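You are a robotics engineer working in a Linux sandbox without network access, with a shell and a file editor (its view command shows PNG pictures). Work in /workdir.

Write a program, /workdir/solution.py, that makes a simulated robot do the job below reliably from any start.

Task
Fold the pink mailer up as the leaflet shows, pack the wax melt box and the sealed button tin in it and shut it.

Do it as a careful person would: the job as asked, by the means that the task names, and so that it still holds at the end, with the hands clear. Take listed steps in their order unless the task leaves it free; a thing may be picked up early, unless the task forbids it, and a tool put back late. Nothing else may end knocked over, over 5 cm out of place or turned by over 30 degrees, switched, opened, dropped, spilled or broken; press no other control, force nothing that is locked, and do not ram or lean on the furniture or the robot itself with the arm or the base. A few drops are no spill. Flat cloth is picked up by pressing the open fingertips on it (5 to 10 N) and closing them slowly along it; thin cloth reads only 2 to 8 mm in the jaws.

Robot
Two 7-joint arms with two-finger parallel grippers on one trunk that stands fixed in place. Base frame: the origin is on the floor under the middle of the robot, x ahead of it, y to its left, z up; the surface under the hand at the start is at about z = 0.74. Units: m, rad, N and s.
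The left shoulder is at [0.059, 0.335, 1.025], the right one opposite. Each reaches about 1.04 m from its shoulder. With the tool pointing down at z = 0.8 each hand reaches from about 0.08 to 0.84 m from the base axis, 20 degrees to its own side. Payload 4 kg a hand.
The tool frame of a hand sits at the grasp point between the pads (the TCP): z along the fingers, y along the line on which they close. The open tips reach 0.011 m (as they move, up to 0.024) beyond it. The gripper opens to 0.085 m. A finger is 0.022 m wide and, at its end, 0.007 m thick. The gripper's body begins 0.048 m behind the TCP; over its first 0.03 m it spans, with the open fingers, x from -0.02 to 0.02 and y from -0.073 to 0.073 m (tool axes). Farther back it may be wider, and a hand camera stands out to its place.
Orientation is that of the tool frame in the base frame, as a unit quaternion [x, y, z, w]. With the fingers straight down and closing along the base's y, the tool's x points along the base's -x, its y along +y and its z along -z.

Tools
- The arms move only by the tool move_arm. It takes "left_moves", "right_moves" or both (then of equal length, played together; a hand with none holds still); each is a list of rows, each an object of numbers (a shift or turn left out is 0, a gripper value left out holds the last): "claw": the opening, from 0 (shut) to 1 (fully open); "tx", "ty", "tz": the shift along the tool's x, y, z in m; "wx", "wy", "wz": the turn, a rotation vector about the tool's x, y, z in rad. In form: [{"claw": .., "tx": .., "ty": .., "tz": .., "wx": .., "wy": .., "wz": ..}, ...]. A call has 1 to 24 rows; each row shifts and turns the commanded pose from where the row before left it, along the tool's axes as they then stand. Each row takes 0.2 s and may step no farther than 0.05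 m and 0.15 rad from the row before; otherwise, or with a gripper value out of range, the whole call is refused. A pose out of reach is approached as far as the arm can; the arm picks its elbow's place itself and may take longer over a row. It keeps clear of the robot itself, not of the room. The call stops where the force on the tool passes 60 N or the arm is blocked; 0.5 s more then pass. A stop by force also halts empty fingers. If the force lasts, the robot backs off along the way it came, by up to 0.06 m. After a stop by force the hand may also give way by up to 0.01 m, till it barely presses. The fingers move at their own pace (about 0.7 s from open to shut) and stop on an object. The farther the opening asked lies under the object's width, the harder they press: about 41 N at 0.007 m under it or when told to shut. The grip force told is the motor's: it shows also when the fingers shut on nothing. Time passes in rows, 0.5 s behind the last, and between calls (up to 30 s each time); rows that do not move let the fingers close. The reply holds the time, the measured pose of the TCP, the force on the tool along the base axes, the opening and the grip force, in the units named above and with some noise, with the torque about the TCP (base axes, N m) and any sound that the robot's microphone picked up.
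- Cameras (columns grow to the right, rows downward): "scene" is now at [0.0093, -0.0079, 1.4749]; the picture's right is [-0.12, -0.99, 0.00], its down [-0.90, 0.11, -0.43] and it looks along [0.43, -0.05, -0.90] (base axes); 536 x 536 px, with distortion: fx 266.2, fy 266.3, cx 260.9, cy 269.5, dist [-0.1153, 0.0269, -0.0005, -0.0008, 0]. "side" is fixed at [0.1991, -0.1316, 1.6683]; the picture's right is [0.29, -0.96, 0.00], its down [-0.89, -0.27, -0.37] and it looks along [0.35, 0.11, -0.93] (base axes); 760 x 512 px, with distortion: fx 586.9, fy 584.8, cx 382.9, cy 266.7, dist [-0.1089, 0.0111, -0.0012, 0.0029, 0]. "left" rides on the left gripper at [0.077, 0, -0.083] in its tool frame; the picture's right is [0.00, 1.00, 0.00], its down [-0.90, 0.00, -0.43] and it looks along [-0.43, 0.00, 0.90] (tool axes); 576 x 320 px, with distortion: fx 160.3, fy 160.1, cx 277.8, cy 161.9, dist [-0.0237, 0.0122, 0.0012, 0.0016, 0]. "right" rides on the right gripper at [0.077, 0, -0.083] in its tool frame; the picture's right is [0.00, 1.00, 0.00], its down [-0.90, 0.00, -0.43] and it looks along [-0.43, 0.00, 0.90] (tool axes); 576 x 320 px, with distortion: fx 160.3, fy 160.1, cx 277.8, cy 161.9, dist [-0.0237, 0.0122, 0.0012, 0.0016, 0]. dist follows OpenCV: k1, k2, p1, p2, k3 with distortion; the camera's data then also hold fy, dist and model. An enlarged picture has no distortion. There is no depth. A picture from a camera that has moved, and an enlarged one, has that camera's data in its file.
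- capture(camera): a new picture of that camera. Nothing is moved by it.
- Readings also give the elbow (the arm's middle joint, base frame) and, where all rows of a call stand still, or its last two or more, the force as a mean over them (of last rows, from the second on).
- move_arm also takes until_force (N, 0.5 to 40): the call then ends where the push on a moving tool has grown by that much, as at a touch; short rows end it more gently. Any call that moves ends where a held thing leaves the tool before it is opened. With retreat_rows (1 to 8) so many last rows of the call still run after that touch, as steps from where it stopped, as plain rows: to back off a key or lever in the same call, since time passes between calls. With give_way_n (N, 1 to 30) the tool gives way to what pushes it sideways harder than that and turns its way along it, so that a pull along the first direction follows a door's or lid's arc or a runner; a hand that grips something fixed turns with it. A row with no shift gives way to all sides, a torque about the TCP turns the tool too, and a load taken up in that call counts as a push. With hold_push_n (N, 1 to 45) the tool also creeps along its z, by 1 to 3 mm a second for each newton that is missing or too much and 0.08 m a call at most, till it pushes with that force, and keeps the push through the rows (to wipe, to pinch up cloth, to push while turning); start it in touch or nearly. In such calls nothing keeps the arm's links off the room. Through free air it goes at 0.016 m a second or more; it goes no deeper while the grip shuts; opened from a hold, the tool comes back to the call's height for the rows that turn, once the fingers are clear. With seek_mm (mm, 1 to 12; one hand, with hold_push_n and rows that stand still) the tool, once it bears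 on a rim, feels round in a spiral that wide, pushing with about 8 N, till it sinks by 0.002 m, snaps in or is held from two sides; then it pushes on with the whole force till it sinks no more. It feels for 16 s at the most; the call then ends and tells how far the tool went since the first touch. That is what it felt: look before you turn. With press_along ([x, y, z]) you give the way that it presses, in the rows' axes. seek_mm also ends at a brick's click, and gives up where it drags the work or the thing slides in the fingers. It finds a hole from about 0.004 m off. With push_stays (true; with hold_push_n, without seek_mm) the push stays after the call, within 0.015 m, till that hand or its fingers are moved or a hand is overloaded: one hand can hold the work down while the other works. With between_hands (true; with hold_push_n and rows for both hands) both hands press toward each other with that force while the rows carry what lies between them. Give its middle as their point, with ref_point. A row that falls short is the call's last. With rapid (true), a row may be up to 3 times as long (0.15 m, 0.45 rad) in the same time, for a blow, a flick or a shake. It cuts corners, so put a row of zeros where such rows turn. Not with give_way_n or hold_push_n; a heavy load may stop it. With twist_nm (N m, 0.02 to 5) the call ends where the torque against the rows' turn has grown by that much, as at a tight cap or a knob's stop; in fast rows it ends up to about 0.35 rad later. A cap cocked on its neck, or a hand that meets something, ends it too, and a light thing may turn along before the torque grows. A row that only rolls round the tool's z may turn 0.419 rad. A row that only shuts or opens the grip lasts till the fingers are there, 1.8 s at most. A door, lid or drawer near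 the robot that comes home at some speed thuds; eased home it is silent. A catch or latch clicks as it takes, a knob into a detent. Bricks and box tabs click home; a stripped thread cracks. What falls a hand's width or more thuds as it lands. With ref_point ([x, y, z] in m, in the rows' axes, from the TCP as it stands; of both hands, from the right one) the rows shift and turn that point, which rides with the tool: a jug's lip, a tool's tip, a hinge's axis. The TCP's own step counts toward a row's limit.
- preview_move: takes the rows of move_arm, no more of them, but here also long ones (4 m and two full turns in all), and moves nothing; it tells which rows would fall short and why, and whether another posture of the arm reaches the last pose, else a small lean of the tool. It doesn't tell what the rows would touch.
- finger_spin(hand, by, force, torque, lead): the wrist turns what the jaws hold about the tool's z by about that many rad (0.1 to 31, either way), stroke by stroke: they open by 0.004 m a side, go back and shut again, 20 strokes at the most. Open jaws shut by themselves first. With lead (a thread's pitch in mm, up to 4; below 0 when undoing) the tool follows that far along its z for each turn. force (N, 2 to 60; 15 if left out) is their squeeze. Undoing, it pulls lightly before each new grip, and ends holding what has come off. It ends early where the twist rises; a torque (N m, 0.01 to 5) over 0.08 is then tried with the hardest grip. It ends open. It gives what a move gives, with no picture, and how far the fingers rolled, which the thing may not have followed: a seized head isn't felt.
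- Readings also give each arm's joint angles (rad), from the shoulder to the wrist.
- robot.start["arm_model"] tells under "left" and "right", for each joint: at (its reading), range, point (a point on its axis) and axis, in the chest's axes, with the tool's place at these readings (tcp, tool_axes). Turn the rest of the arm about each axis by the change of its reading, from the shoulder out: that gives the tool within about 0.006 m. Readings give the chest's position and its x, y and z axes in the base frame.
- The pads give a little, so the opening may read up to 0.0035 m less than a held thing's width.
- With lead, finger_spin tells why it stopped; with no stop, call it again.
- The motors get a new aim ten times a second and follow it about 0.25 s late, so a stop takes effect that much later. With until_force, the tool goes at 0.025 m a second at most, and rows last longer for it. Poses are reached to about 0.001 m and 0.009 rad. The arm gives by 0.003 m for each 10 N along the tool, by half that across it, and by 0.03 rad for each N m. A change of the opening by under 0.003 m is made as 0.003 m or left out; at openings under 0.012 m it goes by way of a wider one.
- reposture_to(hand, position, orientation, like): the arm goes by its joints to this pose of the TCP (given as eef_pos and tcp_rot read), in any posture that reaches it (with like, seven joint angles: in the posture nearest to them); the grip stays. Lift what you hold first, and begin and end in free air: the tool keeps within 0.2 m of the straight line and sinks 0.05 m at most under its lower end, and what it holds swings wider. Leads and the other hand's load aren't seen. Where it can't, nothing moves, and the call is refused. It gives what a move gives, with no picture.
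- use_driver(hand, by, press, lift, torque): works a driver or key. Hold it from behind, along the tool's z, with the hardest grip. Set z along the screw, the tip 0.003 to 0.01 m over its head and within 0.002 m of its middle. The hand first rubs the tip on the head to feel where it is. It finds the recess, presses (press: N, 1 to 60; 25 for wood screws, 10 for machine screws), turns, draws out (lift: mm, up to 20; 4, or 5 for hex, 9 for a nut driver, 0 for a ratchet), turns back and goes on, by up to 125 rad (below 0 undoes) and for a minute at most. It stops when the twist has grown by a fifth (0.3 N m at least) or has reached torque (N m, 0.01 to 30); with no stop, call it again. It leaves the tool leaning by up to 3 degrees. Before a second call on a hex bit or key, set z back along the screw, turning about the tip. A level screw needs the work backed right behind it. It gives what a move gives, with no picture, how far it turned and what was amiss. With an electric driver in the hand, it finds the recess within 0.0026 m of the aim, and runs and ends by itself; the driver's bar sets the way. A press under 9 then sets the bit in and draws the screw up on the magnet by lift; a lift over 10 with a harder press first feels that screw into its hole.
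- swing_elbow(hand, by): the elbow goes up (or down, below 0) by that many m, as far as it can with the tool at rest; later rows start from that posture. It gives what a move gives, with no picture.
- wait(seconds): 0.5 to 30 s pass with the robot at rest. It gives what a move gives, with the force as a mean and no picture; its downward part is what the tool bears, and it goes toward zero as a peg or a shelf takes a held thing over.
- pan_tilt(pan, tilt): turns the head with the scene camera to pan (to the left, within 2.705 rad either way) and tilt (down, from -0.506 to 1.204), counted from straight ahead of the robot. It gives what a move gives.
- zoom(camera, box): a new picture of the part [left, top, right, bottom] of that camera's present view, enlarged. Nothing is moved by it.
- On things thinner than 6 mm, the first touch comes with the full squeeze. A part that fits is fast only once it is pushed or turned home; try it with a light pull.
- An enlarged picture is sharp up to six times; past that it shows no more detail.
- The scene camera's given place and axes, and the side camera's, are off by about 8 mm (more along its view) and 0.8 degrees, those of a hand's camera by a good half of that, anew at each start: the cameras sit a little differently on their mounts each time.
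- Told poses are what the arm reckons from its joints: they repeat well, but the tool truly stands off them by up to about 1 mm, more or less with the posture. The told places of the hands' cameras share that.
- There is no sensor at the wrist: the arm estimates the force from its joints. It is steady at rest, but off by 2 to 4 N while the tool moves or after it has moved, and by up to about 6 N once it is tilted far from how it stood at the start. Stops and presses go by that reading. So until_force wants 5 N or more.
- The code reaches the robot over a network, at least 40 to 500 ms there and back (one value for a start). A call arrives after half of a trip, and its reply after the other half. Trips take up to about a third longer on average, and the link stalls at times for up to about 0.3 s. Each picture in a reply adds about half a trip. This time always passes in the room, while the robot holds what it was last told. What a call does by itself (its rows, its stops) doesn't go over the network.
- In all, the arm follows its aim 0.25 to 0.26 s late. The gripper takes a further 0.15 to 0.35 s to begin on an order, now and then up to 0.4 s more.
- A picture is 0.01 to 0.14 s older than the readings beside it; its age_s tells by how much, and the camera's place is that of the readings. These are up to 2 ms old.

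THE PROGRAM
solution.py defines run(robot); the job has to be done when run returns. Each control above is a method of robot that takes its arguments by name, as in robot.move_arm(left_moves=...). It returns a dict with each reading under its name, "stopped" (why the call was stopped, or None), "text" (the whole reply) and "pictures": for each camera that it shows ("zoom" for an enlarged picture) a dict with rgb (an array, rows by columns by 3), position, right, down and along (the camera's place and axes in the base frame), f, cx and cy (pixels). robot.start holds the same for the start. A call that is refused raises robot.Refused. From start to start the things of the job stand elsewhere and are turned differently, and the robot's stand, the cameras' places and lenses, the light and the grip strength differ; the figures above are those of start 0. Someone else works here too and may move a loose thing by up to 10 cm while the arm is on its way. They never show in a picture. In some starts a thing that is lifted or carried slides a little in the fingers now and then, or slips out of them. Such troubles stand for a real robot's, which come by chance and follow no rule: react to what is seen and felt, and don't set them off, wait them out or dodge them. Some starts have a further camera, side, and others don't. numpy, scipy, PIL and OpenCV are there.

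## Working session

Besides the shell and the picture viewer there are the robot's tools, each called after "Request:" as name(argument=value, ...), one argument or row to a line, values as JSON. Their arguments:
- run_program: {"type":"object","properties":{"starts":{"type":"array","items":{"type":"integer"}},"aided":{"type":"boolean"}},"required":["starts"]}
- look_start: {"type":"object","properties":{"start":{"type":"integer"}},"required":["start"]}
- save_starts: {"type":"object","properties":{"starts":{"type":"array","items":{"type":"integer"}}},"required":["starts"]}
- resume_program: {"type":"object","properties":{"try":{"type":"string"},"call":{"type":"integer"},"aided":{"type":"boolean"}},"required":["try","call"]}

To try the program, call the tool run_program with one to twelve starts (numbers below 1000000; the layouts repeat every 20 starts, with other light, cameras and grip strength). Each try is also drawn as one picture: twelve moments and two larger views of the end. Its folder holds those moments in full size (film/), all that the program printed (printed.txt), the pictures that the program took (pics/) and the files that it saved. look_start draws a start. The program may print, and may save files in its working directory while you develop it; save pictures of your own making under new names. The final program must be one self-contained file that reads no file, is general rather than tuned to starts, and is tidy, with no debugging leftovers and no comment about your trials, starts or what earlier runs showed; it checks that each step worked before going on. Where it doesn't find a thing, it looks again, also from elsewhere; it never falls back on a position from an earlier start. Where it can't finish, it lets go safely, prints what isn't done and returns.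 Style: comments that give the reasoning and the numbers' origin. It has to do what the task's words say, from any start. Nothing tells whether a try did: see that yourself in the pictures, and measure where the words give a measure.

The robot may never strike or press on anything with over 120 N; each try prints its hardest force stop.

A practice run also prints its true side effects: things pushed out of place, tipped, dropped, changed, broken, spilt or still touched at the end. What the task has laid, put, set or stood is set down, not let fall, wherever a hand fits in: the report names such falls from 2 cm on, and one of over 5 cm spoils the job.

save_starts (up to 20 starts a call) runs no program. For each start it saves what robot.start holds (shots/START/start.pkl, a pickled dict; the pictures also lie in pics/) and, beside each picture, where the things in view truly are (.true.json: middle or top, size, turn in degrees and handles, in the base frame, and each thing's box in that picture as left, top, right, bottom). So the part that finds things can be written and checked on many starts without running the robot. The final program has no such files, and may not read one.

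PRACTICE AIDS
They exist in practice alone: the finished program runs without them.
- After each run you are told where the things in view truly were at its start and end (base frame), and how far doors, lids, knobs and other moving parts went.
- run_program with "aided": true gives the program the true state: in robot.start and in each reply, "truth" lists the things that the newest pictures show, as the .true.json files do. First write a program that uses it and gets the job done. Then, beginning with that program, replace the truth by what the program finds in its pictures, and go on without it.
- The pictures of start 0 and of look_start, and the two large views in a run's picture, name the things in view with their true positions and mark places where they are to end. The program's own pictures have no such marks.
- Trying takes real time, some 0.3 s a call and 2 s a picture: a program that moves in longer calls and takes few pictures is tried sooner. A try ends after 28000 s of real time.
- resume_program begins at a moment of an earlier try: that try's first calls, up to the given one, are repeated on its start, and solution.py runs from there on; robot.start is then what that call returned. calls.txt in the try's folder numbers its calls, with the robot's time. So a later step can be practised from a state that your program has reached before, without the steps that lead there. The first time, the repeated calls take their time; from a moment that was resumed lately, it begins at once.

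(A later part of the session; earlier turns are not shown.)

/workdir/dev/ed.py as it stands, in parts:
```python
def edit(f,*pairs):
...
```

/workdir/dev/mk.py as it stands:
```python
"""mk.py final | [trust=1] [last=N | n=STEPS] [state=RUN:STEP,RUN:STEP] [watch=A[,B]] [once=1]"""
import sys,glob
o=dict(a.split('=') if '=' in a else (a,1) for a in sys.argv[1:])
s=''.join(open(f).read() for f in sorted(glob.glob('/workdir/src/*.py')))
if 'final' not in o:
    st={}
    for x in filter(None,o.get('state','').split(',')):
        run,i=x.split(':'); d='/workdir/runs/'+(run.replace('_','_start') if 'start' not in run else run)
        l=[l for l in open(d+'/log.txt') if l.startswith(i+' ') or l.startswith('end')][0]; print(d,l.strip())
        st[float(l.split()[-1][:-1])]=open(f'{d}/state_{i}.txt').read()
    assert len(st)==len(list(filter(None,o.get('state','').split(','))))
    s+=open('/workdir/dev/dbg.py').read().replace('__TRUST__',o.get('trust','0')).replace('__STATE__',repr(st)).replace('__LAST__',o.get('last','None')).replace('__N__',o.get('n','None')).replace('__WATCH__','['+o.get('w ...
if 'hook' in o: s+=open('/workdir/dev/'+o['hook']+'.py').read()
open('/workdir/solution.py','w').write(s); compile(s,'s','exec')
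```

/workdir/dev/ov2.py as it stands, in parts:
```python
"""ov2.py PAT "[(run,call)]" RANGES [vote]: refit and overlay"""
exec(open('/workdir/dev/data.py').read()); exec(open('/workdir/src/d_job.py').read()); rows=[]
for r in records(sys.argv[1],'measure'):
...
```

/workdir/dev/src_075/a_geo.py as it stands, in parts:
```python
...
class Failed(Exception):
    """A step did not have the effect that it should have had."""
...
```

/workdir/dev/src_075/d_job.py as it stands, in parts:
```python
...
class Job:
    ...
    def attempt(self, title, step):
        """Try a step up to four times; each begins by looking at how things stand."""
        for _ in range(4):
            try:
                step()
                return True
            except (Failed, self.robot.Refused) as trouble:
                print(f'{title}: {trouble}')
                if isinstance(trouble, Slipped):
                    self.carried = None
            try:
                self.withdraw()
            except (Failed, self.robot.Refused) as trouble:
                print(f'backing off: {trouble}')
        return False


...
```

Request:
resume_program(
  try="074_start12011",
  call=231,
  aided=true,
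)

```text
start 12011: the program ran to its end; ended at 717 s after 71 calls; force stops 0; side effects: order melts was dropped, not set down; order tin was dropped, not set down; wax melt box was let fall 6 cm into its place; sealed button tin was let fall 7 cm into its place; picture: runs/076_start12011/film.png
truly, at the start (base frame, m): pink mailer middle [0.416, 0.026, 0.741], turned -70.0 degrees; wax melt box middle [0.667, 0.277, 0.748], turned 98.0 degrees; pink mailer inside top [0.42, 0.028, 0.743], turned -70.0 degrees; sealed button tin middle [0.635, -0.232, 0.748], turned -180.0 degrees; pink mailer right inner wall middle [0.482, -0.159, 0.741], turned to 0.0 degrees (shut 90.0, open 0.0); pink mailer right wall top middle [0.47, -0.126, 0.741], turned to 0.0 degrees (shut 90.0, open 0.0); pink mailer right outer wall middle [0.458, -0.092, 0.741], turned to -0.0 degrees (shut 90.0, open 0.0); pink mailer right back ear middle [0.533, -0.052, 0.741], turned to 0.0 degrees (shut 90.0, open 0.0); pink mailer left lid wing middle [0.539, 0.183, 0.741], turned to 0.0 degrees (shut 90.0, open 0.0); pink mailer left back ear middle [0.457, 0.161, 0.741], turned to 0.0 degrees (shut 90.0, open 0.0); pink mailer right front ear middle [0.375, -0.108, 0.741], turned to -0.0 degrees (shut 90.0, open 0.0); pink mailer left inner wall middle [0.35, 0.212, 0.741], turned to 0.0 degrees (shut 90.0, open 0.0); pink mailer left wall top middle [0.362, 0.179, 0.741], turned to 0.0 degrees (shut 90.0, open 0.0); pink mailer left outer wall middle [0.374, 0.145, 0.741], turned to -0.0 degrees (shut 90.0, open 0.0); pink mailer right lid wing middle [0.61, -0.017, 0.741], turned to 0.0 degrees (shut 90.0, open 0.0); pink mailer lid middle [0.575, 0.083, 0.741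], turned to -0.0 degrees (shut 90.0, open 0.0)
truly, at the end (base frame, m): pink mailer middle [0.447, 0.0, 0.741], turned -91.0 degrees; wax melt box middle [0.437, 0.054, 0.751], turned -1.0 degrees; pink mailer inside top [0.451, 0.0, 0.743], turned -91.0 degrees; sealed button tin middle [0.434, -0.057, 0.751], turned -159.0 degrees; pink mailer right wall top middle [0.445, -0.091, 0.806], turned to 93.0 degrees (shut 90.0, open 0.0); pink mailer right lid wing middle [0.524, -0.108, 0.85], turned to -0.4 degrees (shut 90.0, open 0.0); pink mailer right outer wall middle [0.445, -0.094, 0.774], turned to 89.6 degrees (shut 90.0, open 0.0); pink mailer right front ear middle [0.416, -0.09, 0.773], turned to 89.5 degrees (shut 90.0, open 0.0); pink mailer right inner wall middle [0.446, -0.087, 0.774], turned to 86.4 degrees (shut 90.0, open 0.0); pink mailer right back ear middle [0.475, -0.091, 0.773], turned to 89.5 degrees (shut 90.0, open 0.0); pink mailer lid middle [0.526, -0.002, 0.85], turned to -29.9 degrees (shut 90.0, open 0.0); pink mailer front wall middle [0.394, 0.001, 0.774], turned to 89.6 degrees (shut 90.0, open 0.0); pink viola blotter middle [0.346, 0.462, 0.754], turned -90.0 degrees; corrugated card layer middle [0.429, 0.462, 0.754], turned -90.0 degrees; pink mailer tuck flap middle [0.566, -0.002, 0.919], turned to -0.0 degrees (shut 90.0, open 0.0); pink mailer back wall middle [0.5, -0.001, 0.774], turned to 89.4 degrees (shut 90.0, open 0.0)
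truly, parts that move: pink mailer right inner wall turns from 90 (shut) to 0 (open) degrees: 0 at the start, 0 to 102.1 on the way, 86.4 at the end; pink mailer right wall top turns from 90 (shut) to 0 (open) degrees: 0 at the start, 0 to 99.5 on the way, 93 at the end; pink mailer right outer wall turns from 90 (shut) to 0 (open) degrees: -0 at the start, -0 to 90.4 on the way, 89.6 at the end; pink mailer right back ear turns from 90 (shut) to 0 (open) degrees: 0 at the start, -70.3 to 167.2 on the way, 89.5 at the end; pink mailer left lid wing turns from 90 (shut) to 0 (open) degrees: 0 at the start, 0 to 1.3 on the way, 1 at the end; pink mailer left back ear turns from 90 (shut) to 0 (open) degrees: 0 at the start, -39.1 to 170.9 on the way, 89.5 at the end; pink mailer right front ear turns from 90 (shut) to 0 (open) degrees: -0 at the start, -1 to 170.5 on the way, 89.5 at the end; pink mailer left inner wall turns from 90 (shut) to 0 (open) degrees: 0 at the start, 0 to 99.5 on the way, 86.4 at the end
pack the wax melt box: test fall
pack the button tin: test fall
done
```

```bash
cd /workdir; cat runs/076*/log.txt
```

```text
8 pack the wax melt box @231 0s
  239 wax true(667,277,98) z8 err(-1.1,-2.3,-0.9)
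  240 M(445,-1.2,-91) err(-1.5,-1.2,-0.1)  
  242 wax true(667,277,98) z8 err(-0.5,0.5,-0.6)
  244 wax true(667,277,98) z8 err(-0.1,-0.6,0.0)
PRINT pack the wax melt box: test fall
  249 withdraw 
  256 wax true(437,54,-1.0) z11 None
  256 look_closer 
  258 wax true(437,54,-1.0) z11 None
  261 look_closer 
  263 wax true(437,54,-1.0) z11 None
  266 look_closer 
  268 wax true(437,54,-1.0) z11 err(4.1,-1.4,3.0)
  271 M(445,-1.2,-91) err(-1.6,-1.2,-0.1)  
  274 M(446,-1.2,-91) err(-1.1,-1.2,-0.1) lid-30  
  275 wax true(437,54,-1.0) z11 err(5.2,-0.4,-2.1)
9 pack the button tin @276 671s
  279 but true(635,-232,-180) z8 err(-3.5,-0.3,0.0)
  280 M(445,-1.2,-91) err(-1.6,-1.2,-0.1)  
  282 but true(635,-232,-180) z8 err(-1.1,-1.7,-0.0)
  284 but true(635,-232,-180) z8 err(-0.8,-1.8,-0.0)
PRINT pack the button tin: test fall
  289 withdraw 
  296 but true(434,-57,-159) z11 err(1.3,-0.6,0.0)
  297 M(445,-1.2,-91) err(-1.6,-1.2,-0.1)  
  300 M(446,-1.4,-91) err(-1.1,-1.4,-0.0) lid-30  
  301 but true(434,-57,-159) z11 err(-0.2,-0.3,0.0)
end @302 717s
PRINT done
```

```bash
cd /workdir; python3 - <<'E'
exec(open('/workdir/dev/ed.py').read())
edit('src/d_job.py',('''"""Try a step up to four times; each begins by looking at how things stand."""
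        for _ in range(4):''','''"""Try a step up to six times; each begins by looking at how things stand."""
        for _ in range(6):'''))
E
cat > dev/h_tmp.py <<'E'

_cp=Job.check_pinch; _bw=Job.back_wall; _n=[0,0]
def cp(s,side,what):
    if what=='lid' and not _n[0]: _n[0]=1; raise Failed('test: flat retry')
    return _cp(s,side,what)
def bw(s):
    _bw(s)
    if not _n[1]: _n[1]=1; raise Failed('test: retry when up')
Job.check_pinch=cp; Job.back_wall=bw
E
python3 dev/mk.py state=069_6001:3 hook=h_tmp
```

```text
/workdir/runs/069_start6001 end @62 109s
```

Request:
resume_program(
  try="069_start6001",
  call=62,
  aided=true,
)

```text
start 6001: the program ran to its end; ended at 839 s after 341 calls; force stops 0; side effects: none; picture: runs/077_start6001/film.png
truly, at the start (base frame, m): pink mailer middle [0.338, -0.014, 0.741], turned -67.0 degrees; wax melt box middle [0.642, 0.285, 0.748], turned -62.0 degrees; pink mailer inside top [0.342, -0.013, 0.743], turned -67.0 degrees; sealed button tin middle [0.59, -0.238, 0.748], turned -53.0 degrees; pink mailer right inner wall middle [0.414, -0.196, 0.741], turned to 0.0 degrees (shut 90.0, open 0.0); pink mailer left lid wing middle [0.453, 0.148, 0.741], turned to 0.0 degrees (shut 90.0, open 0.0); pink mailer right back ear middle [0.459, -0.087, 0.741], turned to 0.0 degrees (shut 90.0, open 0.0); pink mailer right wall top middle [0.4, -0.164, 0.741], turned to 0.0 degrees (shut 90.0, open 0.0); pink mailer right outer wall middle [0.386, -0.131, 0.741], turned to -0.0 degrees (shut 90.0, open 0.0); pink mailer right lid wing middle [0.534, -0.047, 0.741], turned to 0.0 degrees (shut 90.0, open 0.0); pink mailer left back ear middle [0.372, 0.122, 0.741], turned to 0.0 degrees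 (shut 90.0, open 0.0); pink mailer tuck flap middle [0.567, 0.081, 0.741], turned to -0.0 degrees (shut 90.0, open 0.0); pink mailer lid middle [0.494, 0.05, 0.741], turned to -0.0 degrees (shut 90.0, open 0.0); pink mailer right front ear middle [0.304, -0.151, 0.741], turned to -0.0 degrees (shut 90.0, open 0.0); pink mailer back wall middle [0.417, 0.018, 0.741], turned to -0.0 degrees (shut 90.0, open 0.0); blue daisy blotter middle [0.462, 0.462, 0.754], turned -90.0 degrees
truly, at the end (base frame, m): pink mailer middle [0.453, 0.001, 0.741], turned -90.0 degrees; sealed button tin middle [0.452, -0.018, 0.751], turned -34.0 degrees; corrugated card layer middle [0.379, 0.462, 0.754], turned -90.0 degrees; ribbed drying rack middle [0.421, 0.462, 0.746], turned -90.0 degrees; blue daisy blotter middle [0.462, 0.462, 0.754], turned -90.0 degrees; pink viola blotter middle [0.296, 0.462, 0.754], turned -90.0 degrees; corrugated card layer middle [0.545, 0.462, 0.754], turned -90.0 degrees; brass v letter middle [0.54, -0.477, 0.754], turned -90.0 degrees; brass k letter middle [0.54, -0.527, 0.754], turned -90.0 degrees; brass diamond ornament middle [0.606, -0.477, 0.754], turned -90.0 degrees; pink mailer left wall top middle [0.453, 0.091, 0.806], turned to 93.0 degrees (shut 90.0, open 0.0); pink mailer right wall top middle [0.453, -0.09, 0.806], turned to 92.9 degrees (shut 90.0, open 0.0); brass e letter middle [0.606, -0.527, 0.754], turned -90.0 degrees; brass wing nut middle [0.548, 0.598, 0.757], turned -90.0 degrees; pink mailer left front ear middle [0.424, 0.091, 0.773], turned to 89.5 degrees (shut 90.0, open 0.0); pink mailer right front ear middle [0.423, -0.089, 0.773], turned to 89.5 degrees (shut 90.0, open 0.0)
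truly, parts that move: pink mailer right inner wall turns from 90 (shut) to 0 (open) degrees: 0 at the start, 0 to 104.1 on the way, 86.5 at the end; pink mailer left lid wing turns from 90 (shut) to 0 (open) degrees: 0 at the start, 0 to 172 on the way, 90.2 at the end; pink mailer right back ear turns from 90 (shut) to 0 (open) degrees: 0 at the start, -72.7 to 167 on the way, 89.5 at the end; pink mailer right wall top turns from 90 (shut) to 0 (open) degrees: 0 at the start, 0 to 99.2 on the way, 92.9 at the end; pink mailer right outer wall turns from 90 (shut) to 0 (open) degrees: -0 at the start, -0 to 90.4 on the way, 89.6 at the end; pink mailer right lid wing turns from 90 (shut) to 0 (open) degrees: 0 at the start, -4.7 to 172 on the way, 91.2 at the end; pink mailer left back ear turns from 90 (shut) to 0 (open) degrees: 0 at the start, -41.3 to 167.7 on the way, 89.5 at the end; pink mailer tuck flap turns from 90 (shut) to 0 (open) degrees: -0 at the start, -0.2 to 121.1 on the way, 88.2 at the end
fold the back wall: test: flat retry
fold the back wall: test: retry when up
done
```

```bash
cd /workdir; cat runs/077*/log.txt | cut -c1-150
```

```text
3 fold the back wall @62 0s
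  68 M(408,-5.4,-88) err(-0.9,-0.4,0.0)  
PRINT fold the back wall: test: flat retry
  78 withdraw 
  88 M(408,6.2,-89) err(0.1,-0.8,-0.3) back=0/-0? MOVED 
  91 M(408,6.2,-89) err(0.1,-0.8,-0.4) back=0/0 [front 74] lid0  
  94 M(408,5.9,-89) err(0.1,-1.1,-0.4) back=0/-0 lid=2/0 front=77/74  
  98 M(407,6.3,-89) err(-0.8,-0.7,-0.1)  
  123 M(455,2.3,-90) err(-0.3,-0.7,-0.2) back=89/89 lid-29  
PRINT fold the back wall: test: retry when up
  123 withdraw 
  133 M(456,3.2,-91) err(0.2,-0.8,-0.0) back=87/89?  
  136 M(456,3.2,-91) err(0.2,-0.8,-0.1) back=87/87 [front 74] lid-29  
  139 M(456,3.1,-91) err(0.1,-0.9,-0.1) back=91/87 lid=-42/-29 front=77/74  
  143 M(456,3.6,-91) err(0.1,-0.4,-0.0) [lid -29] lid-29  
  167 M(454,-0.6,-90) err(0.5,-0.6,-0.1) back=91/91 lid-30  
4 fold the right ears @167 331s
  181 M(454,-0.9,-90) err(0.2,-0.9,-0.4) back=82/82 Rbe=93/87 Rfe=88/89  
5 fold the left ears @181 359s
  203 M(455,-0.8,-90) err(-0.0,0.2,-0.5) back=82/82 Lbe=95/87 Lfe=86/89  
6 lock the left wall @203 416s
  205 nudge 
   223> stopped in row 3 (left hand): the held thing left the tool; the commanded pose is now the 
   226> heard: click, click
  235 M(456,0.0,-91) err(0.0,0.0,0.4) back=89/90 Louter=91/90 lid-31  
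7 lock the right wall @235 502s
   258> stopped in row 3 (right hand): the held thing left the tool; the commanded pose is now the
   260> heard: click, click
  271 M(456,-2.7,-91) err(0.0,-2.7,0.1) back=89/90? Router=91/90  
8 pack the wax melt box @271 574s
  279 wax true(642,285,-62) z8 err(-0.1,-2.8,-2.8)
  280 M(456,-0.8,-91) err(-0.1,-0.8,0.0)  
  282 wax true(642,285,-62) z8 err(-0.2,0.1,-1.1)
  284 wax true(642,285,-62) z8 err(0.1,0.0,-1.0)
  296 M(456,-0.5,-91) err(-0.1,-0.5,0.1) lid-31  
  297 wax true(456,21,180) z11 err(1.1,0.2,-1.7)
  297 push_aside 
  305 M(456,6.2,-91) err(-0.1,-0.8,-0.2) lid-31  
  306 wax true(457,47,179) z11 err(0.4,0.4,-0.8)
9 pack the button tin @307 631s
  310 but true(590,-238,-53) z8 err(-1.3,-0.2,-0.0)
  311 M(456,6.1,-91) err(-0.2,-0.9,-0.3)  
  313 but true(590,-238,-53) z8 err(0.5,-2.0,0.0)
  315 but true(590,-238,-53) z8 err(0.5,-2.4,0.0)
  326 M(456,5.9,-91) err(0.4,-1.1,-0.3) lid-31  
  327 but true(455,-12,-35) z11 err(1.0,-1.4,0.0)
10 crease the flap @328 657s
  332 M(456,6.3,-91) err(-0.5,-0.7,0.2) lid-31  
  337 slide (455,0.0,-90)
  341 M(455,-1.6,-91) err(0.3,-2.6,-0.7) lid=-26/-31?  
11 fold the wings @347 694s
  357 M(454,-1.3,-90) err(-0.5,-2.3,0.1) lid=-25/-31? Rwing=100/1?  
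  376 M(454,0.8,-90) err(-0.3,-0.2,-0.5) lid=-31/-31? Lwing=95/1?  
12 shut the lid @376 765s
  400 M(453,-0.4,-90) err(-0.4,-1.4,-0.1) lid=88/-31? flap=84/0?  
end @403 838s
PRINT done
```

```bash
cd /workdir && python3 dev/mk.py final && wc solution.py && awk 'length>120' solution.py | head && diff solution.py dev/final_075.py; cp solution.py dev/final_078.py; ls runs | tail -20
```

```text
 1488  9646 78421 solution.py
1465,1466c1465,1466
<         """Try a step up to six times; each begins by looking at how things stand."""
<         for _ in range(6):
---
>         """Try a step up to four times; each begins by looking at how things stand."""
>         for _ in range(4):
069_start6001
070_start6001
071_start12011
072_start6001
073_start6001
074_start12011
075_start20001
075_start20108
075_start20216
075_start20306
075_start20400
075_start20502
075_start20607
075_start20710
075_start20812
075_start20914
075_start21015
075_start21117
076_start12011
077_start6001
```

Request:
run_program(
  starts=[30003,30104,30205,30309,30411,30513,30618,30719,30800,30906,31015,31102],
)

```text
start 30003: the program ran to its end; ended at 718 s after 357 calls; force stops 0; side effects: none; picture: runs/078_start30003/film.png
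truly, at the start (base frame, m): pink mailer middle [0.534, -0.122, 0.741], turned -59.0 degrees; wax melt box middle [0.531, 0.214, 0.748], turned -172.0 degrees; pink mailer inside top [0.537, -0.12, 0.743], turned -59.0 degrees; sealed button tin middle [0.631, -0.386, 0.748], turned 19.0 degrees; pink mailer left back ear middle [0.547, 0.018, 0.741], turned to 0.0 degrees (shut 90.0, open 0.0); pink mailer left lid wing middle [0.623, 0.055, 0.741], turned to 0.0 degrees (shut 90.0, open 0.0); pink mailer left inner wall middle [0.432, 0.047, 0.741], turned to 0.0 degrees (shut 90.0, open 0.0); pink mailer left wall top middle [0.45, 0.017, 0.741], turned to 0.0 degrees (shut 90.0, open 0.0); pink mailer left outer wall middle [0.469, -0.014, 0.741], turned to -0.0 degrees (shut 90.0, open 0.0); pink mailer right front ear middle [0.52, -0.262, 0.741], turned to -0.0 degrees (shut 90.0, open 0.0); pink mailer back wall middle [0.607, -0.078, 0.741], turned to -0.0 degrees (shut 90.0, open 0.0); pink mailer lid middle [0.678, -0.035, 0.741], turned to -0.0 degrees (shut 90.0, open 0.0); pink mailer left front ear middle [0.404, -0.068, 0.741], turned to -0.0 degrees (shut 90.0, open 0.0); pink mailer front wall middle [0.461, -0.166, 0.741], turned to 0.0 degrees (shut 90.0, open 0.0); pink mailer tuck flap middle [0.746, 0.006, 0.741], turned to -0.0 degrees (shut 90.0, open 0.0); pink mailer right outer wall middle [0.599, -0.23, 0.741], turned to -0.0 degrees (shut 90.0, open 0.0)
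truly, at the end (base frame, m): pink mailer middle [0.455, 0.002, 0.741], turned -90.0 degrees; wax melt box middle [0.456, 0.041, 0.751], turned 1.0 degrees; pink mailer inside top [0.459, 0.002, 0.743], turned -90.0 degrees; sealed button tin middle [0.456, -0.019, 0.751], turned 54.0 degrees; pink viola blotter middle [0.396, 0.362, 0.754], turned -90.0 degrees; corrugated card layer middle [0.479, 0.362, 0.754], turned -90.0 degrees; ribbed drying rack middle [0.521, 0.362, 0.746], turned -90.0 degrees; blue daisy blotter middle [0.562, 0.362, 0.754], turned -90.0 degrees; pink mailer left wall top middle [0.455, 0.092, 0.806], turned to 92.9 degrees (shut 90.0, open 0.0); flower press base middle [0.542, 0.57, 0.772], turned -90.0 degrees; pink mailer right wall top middle [0.456, -0.089, 0.806], turned to 92.9 degrees (shut 90.0, open 0.0); corrugated card layer middle [0.645, 0.362, 0.754], turned -90.0 degrees; pink mailer left front ear middle [0.425, 0.092, 0.773], turned to 89.5 degrees (shut 90.0, open 0.0); pink mailer left outer wall middle [0.455, 0.095, 0.774], turned to 89.6 degrees (shut 90.0, open 0.0); pink mailer right front ear middle [0.426, -0.089, 0.773], turned to 89.5 degrees (shut 90.0, open 0.0); pink mailer right outer wall middle [0.456, -0.092, 0.774], turned to 89.6 degrees (shut 90.0, open 0.0)
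truly, parts that move: pink mailer left back ear turns from 90 (shut) to 0 (open) degrees: 0 at the start, -39.9 to 169.3 on the way, 89.5 at the end; pink mailer left lid wing turns from 90 (shut) to 0 (open) degrees: 0 at the start, 0 to 172 on the way, 89.1 at the end; pink mailer left inner wall turns from 90 (shut) to 0 (open) degrees: 0 at the start, -0.1 to 99 on the way, 86.4 at the end; pink mailer left wall top turns from 90 (shut) to 0 (open) degrees: 0 at the start, -0.1 to 99.3 on the way, 92.9 at the end; pink mailer left outer wall turns from 90 (shut) to 0 (open) degrees: -0 at the start, -1.5 to 90.4 on the way, 89.6 at the end; pink mailer right front ear turns from 90 (shut) to 0 (open) degrees: -0 at the start, -5.3 to 167.3 on the way, 89.5 at the end; pink mailer back wall turns from 90 (shut) to 0 (open) degrees: -0 at the start, -0.4 to 160.5 on the way, 91.2 at the end; pink mailer lid turns from 90 (shut) to 0 (open) degrees: -0 at the start, -59 to 91.4 on the way, 91.4 at the end
lay the blank out: the wax melt box has been moved
The mailer is folded, packed and shut.

start 30104: the program ran to its end; ended at 673 s after 332 calls; force stops 0; side effects: none; picture: runs/078_start30104/film.png
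truly, at the start (base frame, m): pink mailer middle [0.476, 0.083, 0.741], turned -75.0 degrees; wax melt box middle [0.698, 0.323, 0.748], turned 172.0 degrees; pink mailer inside top [0.48, 0.084, 0.743], turned -75.0 degrees; sealed button tin middle [0.749, -0.236, 0.748], turned -143.0 degrees; pink mailer left back ear middle [0.526, 0.214, 0.741], turned to 0.0 degrees (shut 90.0, open 0.0); pink mailer left lid wing middle [0.61, 0.229, 0.741], turned to 0.0 degrees (shut 90.0, open 0.0); pink mailer left inner wall middle [0.423, 0.273, 0.741], turned to 0.0 degrees (shut 90.0, open 0.0); pink mailer left wall top middle [0.433, 0.239, 0.741], turned to 0.0 degrees (shut 90.0, open 0.0); pink mailer left outer wall middle [0.442, 0.204, 0.741], turned to -0.0 degrees (shut 90.0, open 0.0); blue daisy blotter middle [0.562, 0.462, 0.754], turned -90.0 degrees; corrugated card layer middle [0.479, 0.462, 0.754], turned -90.0 degrees; pink mailer right inner wall middle [0.528, -0.107, 0.741], turned to 0.0 degrees (shut 90.0, open 0.0); ribbed drying rack middle [0.521, 0.462, 0.746], turned -90.0 degrees; pink mailer back wall middle [0.558, 0.105, 0.741], turned to -0.0 degrees (shut 90.0, open 0.0); pink mailer right wall top middle [0.519, -0.073, 0.741], turned to 0.0 degrees (shut 90.0, open 0.0); pink mailer lid middle [0.638, 0.128, 0.741], turned to -0.0 degrees (shut 90.0, open 0.0)
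truly, at the end (base frame, m): pink mailer middle [0.453, 0.001, 0.741], turned -90.0 degrees; wax melt box middle [0.451, 0.043, 0.751], turned 1.0 degrees; pink mailer inside top [0.457, 0.001, 0.743], turned -90.0 degrees; sealed button tin middle [0.452, -0.019, 0.751], turned -121.0 degrees; pink viola blotter middle [0.396, 0.462, 0.754], turned -90.0 degrees; corrugated card layer middle [0.479, 0.462, 0.754], turned -90.0 degrees; ribbed drying rack middle [0.521, 0.462, 0.746], turned -90.0 degrees; blue daisy blotter middle [0.562, 0.462, 0.754], turned -90.0 degrees; pink mailer left wall top middle [0.453, 0.091, 0.806], turned to 92.9 degrees (shut 90.0, open 0.0); pink mailer right wall top middle [0.453, -0.089, 0.806], turned to 92.9 degrees (shut 90.0, open 0.0); brass v letter middle [0.64, -0.477, 0.754], turned -90.0 degrees; pink mailer left front ear middle [0.423, 0.091, 0.773], turned to 89.5 degrees (shut 90.0, open 0.0); corrugated card layer middle [0.645, 0.462, 0.754], turned -90.0 degrees; pink mailer left outer wall middle [0.453, 0.095, 0.774], turned to 89.6 degrees (shut 90.0, open 0.0); pink mailer right front ear middle [0.423, -0.089, 0.773], turned to 89.5 degrees (shut 90.0, open 0.0); pink mailer right outer wall middle [0.453, -0.092, 0.774], turned to 89.6 degrees (shut 90.0, open 0.0)
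truly, parts that move: pink mailer left back ear turns from 90 (shut) to 0 (open) degrees: 0 at the start, -31.4 to 169 on the way, 89.5 at the end; pink mailer left lid wing turns from 90 (shut) to 0 (open) degrees: 0 at the start, 0 to 172 on the way, 90.9 at the end; pink mailer left inner wall turns from 90 (shut) to 0 (open) degrees: 0 at the start, 0 to 100 on the way, 86.4 at the end; pink mailer left wall top turns from 90 (shut) to 0 (open) degrees: 0 at the start, 0 to 98.8 on the way, 92.9 at the end; pink mailer left outer wall turns from 90 (shut) to 0 (open) degrees: -0 at the start, -0 to 90.4 on the way, 89.6 at the end; pink mailer right inner wall turns from 90 (shut) to 0 (open) degrees: 0 at the start, 0 to 100.4 on the way, 86.5 at the end; pink mailer back wall turns from 90 (shut) to 0 (open) degrees: -0 at the start, -0.4 to 156.9 on the way, 91.2 at the end; pink mailer right wall top turns from 90 (shut) to 0 (open) degrees: 0 at the start, 0 to 99.4 on the way, 92.9 at the end
The mailer is folded, packed and shut.

start 30205: the program ran to its end; ended at 709 s after 341 calls; force stops 0; side effects: none; picture: runs/078_start30205/film.png
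truly, at the start (base frame, m): pink mailer middle [0.453, -0.127, 0.741], turned -40.0 degrees; wax melt box middle [0.513, 0.176, 0.748], turned -124.0 degrees; pink mailer inside top [0.455, -0.124, 0.743], turned -40.0 degrees; sealed button tin middle [0.731, -0.321, 0.748], turned -84.0 degrees; pink mailer left lid wing middle [0.48, 0.069, 0.741], turned to 0.0 degrees (shut 90.0, open 0.0); pink mailer tuck flap middle [0.613, 0.062, 0.741], turned to -0.0 degrees (shut 90.0, open 0.0); pink mailer lid middle [0.561, 0.001, 0.741], turned to -0.0 degrees (shut 90.0, open 0.0); pink mailer right front ear middle [0.485, -0.264, 0.741], turned to -0.0 degrees (shut 90.0, open 0.0); pink mailer left back ear middle [0.42, 0.009, 0.741], turned to 0.0 degrees (shut 90.0, open 0.0); pink mailer back wall middle [0.508, -0.062, 0.741], turned to -0.0 degrees (shut 90.0, open 0.0); pink mailer right inner wall middle [0.603, -0.255, 0.741], turned to 0.0 degrees (shut 90.0, open 0.0); pink mailer right wall top middle [0.577, -0.232, 0.741], turned to 0.0 degrees (shut 90.0, open 0.0); pink mailer right outer wall middle [0.549, -0.209, 0.741], turned to -0.0 degrees (shut 90.0, open 0.0); pink mailer right lid wing middle [0.642, -0.067, 0.741], turned to 0.0 degrees (shut 90.0, open 0.0); brass v letter middle [0.54, -0.577, 0.754], turned -90.0 degrees; mailer leaflet middle [0.797, -0.029, 0.873], turned -91.0 degrees
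truly, at the end (base frame, m): pink mailer middle [0.452, 0.0, 0.741], turned -90.0 degrees; wax melt box middle [0.452, 0.041, 0.751], turned 180.0 degrees; pink mailer inside top [0.456, 0.0, 0.743], turned -90.0 degrees; sealed button tin middle [0.451, -0.019, 0.751], turned -56.0 degrees; corrugated card layer middle [0.379, 0.362, 0.754], turned -90.0 degrees; ribbed drying rack middle [0.421, 0.362, 0.746], turned -90.0 degrees; blue daisy blotter middle [0.462, 0.362, 0.754], turned -90.0 degrees; pink viola blotter middle [0.296, 0.362, 0.754], turned -90.0 degrees; corrugated card layer middle [0.545, 0.362, 0.754], turned -90.0 degrees; brass wing nut middle [0.548, 0.498, 0.757], turned -90.0 degrees; flower press base middle [0.442, 0.57, 0.772], turned -90.0 degrees; steel washer middle [0.548, 0.545, 0.756], turned -90.0 degrees; brass v letter middle [0.54, -0.577, 0.754], turned -90.0 degrees; pink mailer right wall top middle [0.451, -0.09, 0.806], turned to 92.9 degrees (shut 90.0, open 0.0); pink mailer left wall top middle [0.453, 0.091, 0.806], turned to 92.9 degrees (shut 90.0, open 0.0); hardware block middle [0.548, 0.57, 0.747], turned -90.0 degrees
truly, parts that move: pink mailer left lid wing turns from 90 (shut) to 0 (open) degrees: 0 at the start, 0 to 172 on the way, 90.2 at the end; pink mailer tuck flap turns from 90 (shut) to 0 (open) degrees: -0 at the start, -0 to 123.3 on the way, 88.2 at the end; pink mailer lid turns from 90 (shut) to 0 (open) degrees: -0 at the start, -58.9 to 91.4 on the way, 91.4 at the end; pink mailer right front ear turns from 90 (shut) to 0 (open) degrees: -0 at the start, -4.4 to 167.3 on the way, 89.5 at the end; pink mailer left back ear turns from 90 (shut) to 0 (open) degrees: 0 at the start, -39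 to 169.6 on the way, 89.5 at the end; pink mailer back wall turns from 90 (shut) to 0 (open) degrees: -0 at the start, -0.5 to 160.2 on the way, 91.2 at the end; pink mailer right inner wall turns from 90 (shut) to 0 (open) degrees: 0 at the start, 0 to 100.1 on the way, 86.4 at the end; pink mailer right wall top turns from 90 (shut) to 0 (open) degrees: 0 at the start, 0 to 99.4 on the way, 92.9 at the end
The mailer is folded, packed and shut.

start 30309: the program ran to its end; ended at 756 s after 380 calls; force stops 0; side effects: none; picture: runs/078_start30309/film.png
truly, at the start (base frame, m): pink mailer middle [0.468, -0.027, 0.741], turned 39.0 degrees; wax melt box middle [0.608, 0.234, 0.748], turned 159.0 degrees; pink mailer inside top [0.465, -0.024, 0.743], turned 39.0 degrees; sealed button tin middle [0.584, -0.243, 0.748], turned -40.0 degrees; pink mailer left front ear middle [0.433, -0.163, 0.741], turned to -0.0 degrees (shut 90.0, open 0.0); pink mailer front wall middle [0.522, -0.093, 0.741], turned to 0.0 degrees (shut 90.0, open 0.0); pink mailer right lid wing middle [0.443, 0.17, 0.741], turned to 0.0 degrees (shut 90.0, open 0.0); pink mailer left outer wall middle [0.37, -0.107, 0.741], turned to -0.0 degrees (shut 90.0, open 0.0); pink mailer left wall top middle [0.343, -0.13, 0.741], turned to 0.0 degrees (shut 90.0, open 0.0); pink mailer right back ear middle [0.503, 0.109, 0.741], turned to 0.0 degrees (shut 90.0, open 0.0); pink mailer left inner wall middle [0.315, -0.152, 0.741], turned to 0.0 degrees (shut 90.0, open 0.0); corrugated card layer middle [0.545, 0.462, 0.754], turned -90.0 degrees; pink mailer right inner wall middle [0.621, 0.098, 0.741], turned to 0.0 degrees (shut 90.0, open 0.0); blue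 daisy blotter middle [0.462, 0.462, 0.754], turned -90.0 degrees; pink mailer right wall top middle [0.593, 0.075, 0.741], turned to 0.0 degrees (shut 90.0, open 0.0); pink mailer right front ear middle [0.608, -0.02, 0.741], turned to -0.0 degrees (shut 90.0, open 0.0)
truly, at the end (base frame, m): pink mailer middle [0.455, 0.0, 0.741], turned -91.0 degrees; wax melt box middle [0.453, 0.041, 0.751], turned -1.0 degrees; pink mailer inside top [0.459, 0.0, 0.743], turned -91.0 degrees; sealed button tin middle [0.455, -0.019, 0.751], turned -35.0 degrees; corrugated card layer middle [0.379, 0.462, 0.754], turned -90.0 degrees; ribbed drying rack middle [0.421, 0.462, 0.746], turned -90.0 degrees; blue daisy blotter middle [0.462, 0.462, 0.754], turned -90.0 degrees; pink viola blotter middle [0.296, 0.462, 0.754], turned -90.0 degrees; corrugated card layer middle [0.545, 0.462, 0.754], turned -90.0 degrees; brass v letter middle [0.54, -0.477, 0.754], turned -90.0 degrees; brass k letter middle [0.54, -0.527, 0.754], turned -90.0 degrees; brass diamond ornament middle [0.606, -0.477, 0.754], turned -90.0 degrees; pink mailer right wall top middle [0.454, -0.09, 0.806], turned to 92.9 degrees (shut 90.0, open 0.0); pink mailer left wall top middle [0.456, 0.09, 0.806], turned to 92.8 degrees (shut 90.0, open 0.0); brass e letter middle [0.606, -0.527, 0.754], turned -90.0 degrees; brass wing nut middle [0.548, 0.598, 0.757], turned -90.0 degrees
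truly, parts that move: pink mailer left front ear turns from 90 (shut) to 0 (open) degrees: -0 at the start, -4.2 to 167.2 on the way, 89.5 at the end; pink mailer front wall turns from 90 (shut) to 0 (open) degrees: 0 at the start, 0 to 136.8 on the way, 89.2 at the end; pink mailer right lid wing turns from 90 (shut) to 0 (open) degrees: 0 at the start, -5.2 to 172 on the way, 90.4 at the end; pink mailer left outer wall turns from 90 (shut) to 0 (open) degrees: -0 at the start, -0 to 90.4 on the way, 89.6 at the end; pink mailer left wall top turns from 90 (shut) to 0 (open) degrees: 0 at the start, 0 to 99.3 on the way, 92.8 at the end; pink mailer right back ear turns from 90 (shut) to 0 (open) degrees: 0 at the start, -67.8 to 168.7 on the way, 89.5 at the end; pink mailer left inner wall turns from 90 (shut) to 0 (open) degrees: 0 at the start, 0 to 108.8 on the way, 86.6 at the end; pink mailer right inner wall turns from 90 (shut) to 0 (open) degrees: 0 at the start, 0 to 110.6 on the way, 86.5 at the end
The mailer is folded, packed and shut.

start 30411: the program ran to its end; ended at 721 s after 329 calls; force stops 0; side effects: none; picture: runs/078_start30411/film.png
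truly, at the start (base frame, m): pink mailer middle [0.416, 0.026, 0.741], turned -70.0 degrees; wax melt box middle [0.667, 0.277, 0.748], turned 98.0 degrees; pink mailer inside top [0.42, 0.028, 0.743], turned -70.0 degrees; sealed button tin middle [0.635, -0.232, 0.748], turned -180.0 degrees; pink mailer right inner wall middle [0.482, -0.159, 0.741], turned to 0.0 degrees (shut 90.0, open 0.0); pink mailer right wall top middle [0.47, -0.126, 0.741], turned to 0.0 degrees (shut 90.0, open 0.0); pink mailer right outer wall middle [0.458, -0.092, 0.741], turned to -0.0 degrees (shut 90.0, open 0.0); pink mailer right back ear middle [0.533, -0.052, 0.741], turned to 0.0 degrees (shut 90.0, open 0.0); pink mailer right front ear middle [0.375, -0.108, 0.741], turned to -0.0 degrees (shut 90.0, open 0.0); pink mailer right lid wing middle [0.61, -0.017, 0.741], turned to 0.0 degrees (shut 90.0, open 0.0); pink mailer left back ear middle [0.457, 0.161, 0.741], turned to 0.0 degrees (shut 90.0, open 0.0); pink mailer left lid wing middle [0.539, 0.183, 0.741], turned to 0.0 degrees (shut 90.0, open 0.0); pink mailer left inner wall middle [0.35, 0.212, 0.741], turned to 0.0 degrees (shut 90.0, open 0.0); pink mailer left wall top middle [0.362, 0.179, 0.741], turned to 0.0 degrees (shut 90.0, open 0.0); pink mailer back wall middle [0.496, 0.055, 0.741], turned to -0.0 degrees (shut 90.0, open 0.0); pink mailer left outer wall middle [0.374, 0.145, 0.741], turned to -0.0 degrees (shut 90.0, open 0.0)
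truly, at the end (base frame, m): pink mailer middle [0.456, 0.001, 0.741], turned -90.0 degrees; wax melt box middle [0.458, 0.04, 0.751], turned 0.0 degrees; pink mailer inside top [0.46, 0.001, 0.743], turned -90.0 degrees; sealed button tin middle [0.455, -0.02, 0.751], turned -160.0 degrees; pink viola blotter middle [0.346, 0.462, 0.754], turned -90.0 degrees; corrugated card layer middle [0.429, 0.462, 0.754], turned -90.0 degrees; ribbed drying rack middle [0.471, 0.462, 0.746], turned -90.0 degrees; blue daisy blotter middle [0.512, 0.462, 0.754], turned -90.0 degrees; brass v letter middle [0.59, -0.477, 0.754], turned -90.0 degrees; corrugated card layer middle [0.595, 0.462, 0.754], turned -90.0 degrees; pink mailer left wall top middle [0.456, 0.091, 0.806], turned to 92.9 degrees (shut 90.0, open 0.0); brass k letter middle [0.59, -0.527, 0.754], turned -90.0 degrees; pink mailer right wall top middle [0.456, -0.089, 0.806], turned to 92.9 degrees (shut 90.0, open 0.0); pink mailer left front ear middle [0.426, 0.091, 0.773], turned to 89.5 degrees (shut 90.0, open 0.0); pink mailer left outer wall middle [0.456, 0.094, 0.774], turned to 89.6 degrees (shut 90.0, open 0.0); pink mailer right front ear middle [0.426, -0.089, 0.773], turned to 89.5 degrees (shut 90.0, open 0.0)
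truly, parts that move: pink mailer right inner wall turns from 90 (shut) to 0 (open) degrees: 0 at the start, 0 to 109 on the way, 86.5 at the end; pink mailer right wall top turns from 90 (shut) to 0 (open) degrees: 0 at the start, 0 to 99.5 on the way, 92.9 at the end; pink mailer right outer wall turns from 90 (shut) to 0 (open) degrees: -0 at the start, -0 to 90.4 on the way, 89.6 at the end; pink mailer right back ear turns from 90 (shut) to 0 (open) degrees: 0 at the start, -74.5 to 168.7 on the way, 89.5 at the end; pink mailer right front ear turns from 90 (shut) to 0 (open) degrees: -0 at the start, -5.4 to 168.5 on the way, 89.5 at the end; pink mailer right lid wing turns from 90 (shut) to 0 (open) degrees: 0 at the start, -6.4 to 172 on the way, 90.5 at the end; pink mailer left back ear turns from 90 (shut) to 0 (open) degrees: 0 at the start, -41.7 to 167.7 on the way, 89.5 at the end; pink mailer left lid wing turns from 90 (shut) to 0 (open) degrees: 0 at the start, 0 to 172 on the way, 91.1 at the end
The mailer is folded, packed and shut.

start 30513: the program ran to its end; ended at 782 s after 356 calls; force stops 0; side effects: none; picture: runs/078_start30513/film.png
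truly, at the start (base frame, m): pink mailer middle [0.371, -0.053, 0.741], turned -114.0 degrees; wax melt box middle [0.56, 0.224, 0.748], turned -100.0 degrees; pink mailer inside top [0.375, -0.055, 0.743], turned -114.0 degrees; sealed button tin middle [0.518, -0.306, 0.748], turned 82.0 degrees; pink mailer right lid wing middle [0.482, -0.218, 0.741], turned to 0.0 degrees (shut 90.0, open 0.0); pink mailer left inner wall middle [0.451, 0.127, 0.741], turned to 0.0 degrees (shut 90.0, open 0.0); pink mailer left wall top middle [0.437, 0.095, 0.741], turned to 0.0 degrees (shut 90.0, open 0.0); pink mailer right back ear middle [0.402, -0.19, 0.741], turned to 0.0 degrees (shut 90.0, open 0.0); pink mailer left outer wall middle [0.423, 0.062, 0.741], turned to -0.0 degrees (shut 90.0, open 0.0); pink mailer left front ear middle [0.341, 0.084, 0.741], turned to -0.0 degrees (shut 90.0, open 0.0); pink mailer left back ear middle [0.494, 0.016, 0.741], turned to 0.0 degrees (shut 90.0, open 0.0); pink mailer lid middle [0.525, -0.122, 0.741], turned to -0.0 degrees (shut 90.0, open 0.0); pink mailer tuck flap middle [0.598, -0.154, 0.741], turned to -0.0 degrees (shut 90.0, open 0.0); pink mailer right wall top middle [0.306, -0.201, 0.741], turned to 0.0 degrees (shut 90.0, open 0.0); pink mailer right outer wall middle [0.32, -0.168, 0.741], turned to -0.0 degrees (shut 90.0, open 0.0); pink mailer right inner wall middle [0.291, -0.233, 0.741], turned to 0.0 degrees (shut 90.0, open 0.0)
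truly, at the end (base frame, m): pink mailer middle [0.453, 0.003, 0.741], turned -89.0 degrees; wax melt box middle [0.454, 0.046, 0.751], turned -178.0 degrees; pink mailer inside top [0.457, 0.003, 0.743], turned -89.0 degrees; sealed button tin middle [0.456, -0.008, 0.751], turned 107.0 degrees; corrugated card layer middle [0.379, 0.412, 0.754], turned -90.0 degrees; ribbed drying rack middle [0.421, 0.412, 0.746], turned -90.0 degrees; blue daisy blotter middle [0.462, 0.412, 0.754], turned -90.0 degrees; pink viola blotter middle [0.296, 0.412, 0.754], turned -90.0 degrees; corrugated card layer middle [0.545, 0.412, 0.754], turned -90.0 degrees; brass v letter middle [0.54, -0.527, 0.754], turned -90.0 degrees; brass wing nut middle [0.548, 0.548, 0.757], turned -90.0 degrees; pink mailer left wall top middle [0.452, 0.093, 0.806], turned to 93.2 degrees (shut 90.0, open 0.0); brass k letter middle [0.54, -0.577, 0.754], turned -90.0 degrees; flower press base middle [0.442, 0.62, 0.772], turned -90.0 degrees; pink mailer right wall top middle [0.454, -0.087, 0.806], turned to 92.8 degrees (shut 90.0, open 0.0); brass diamond ornament middle [0.606, -0.527, 0.754], turned -90.0 degrees
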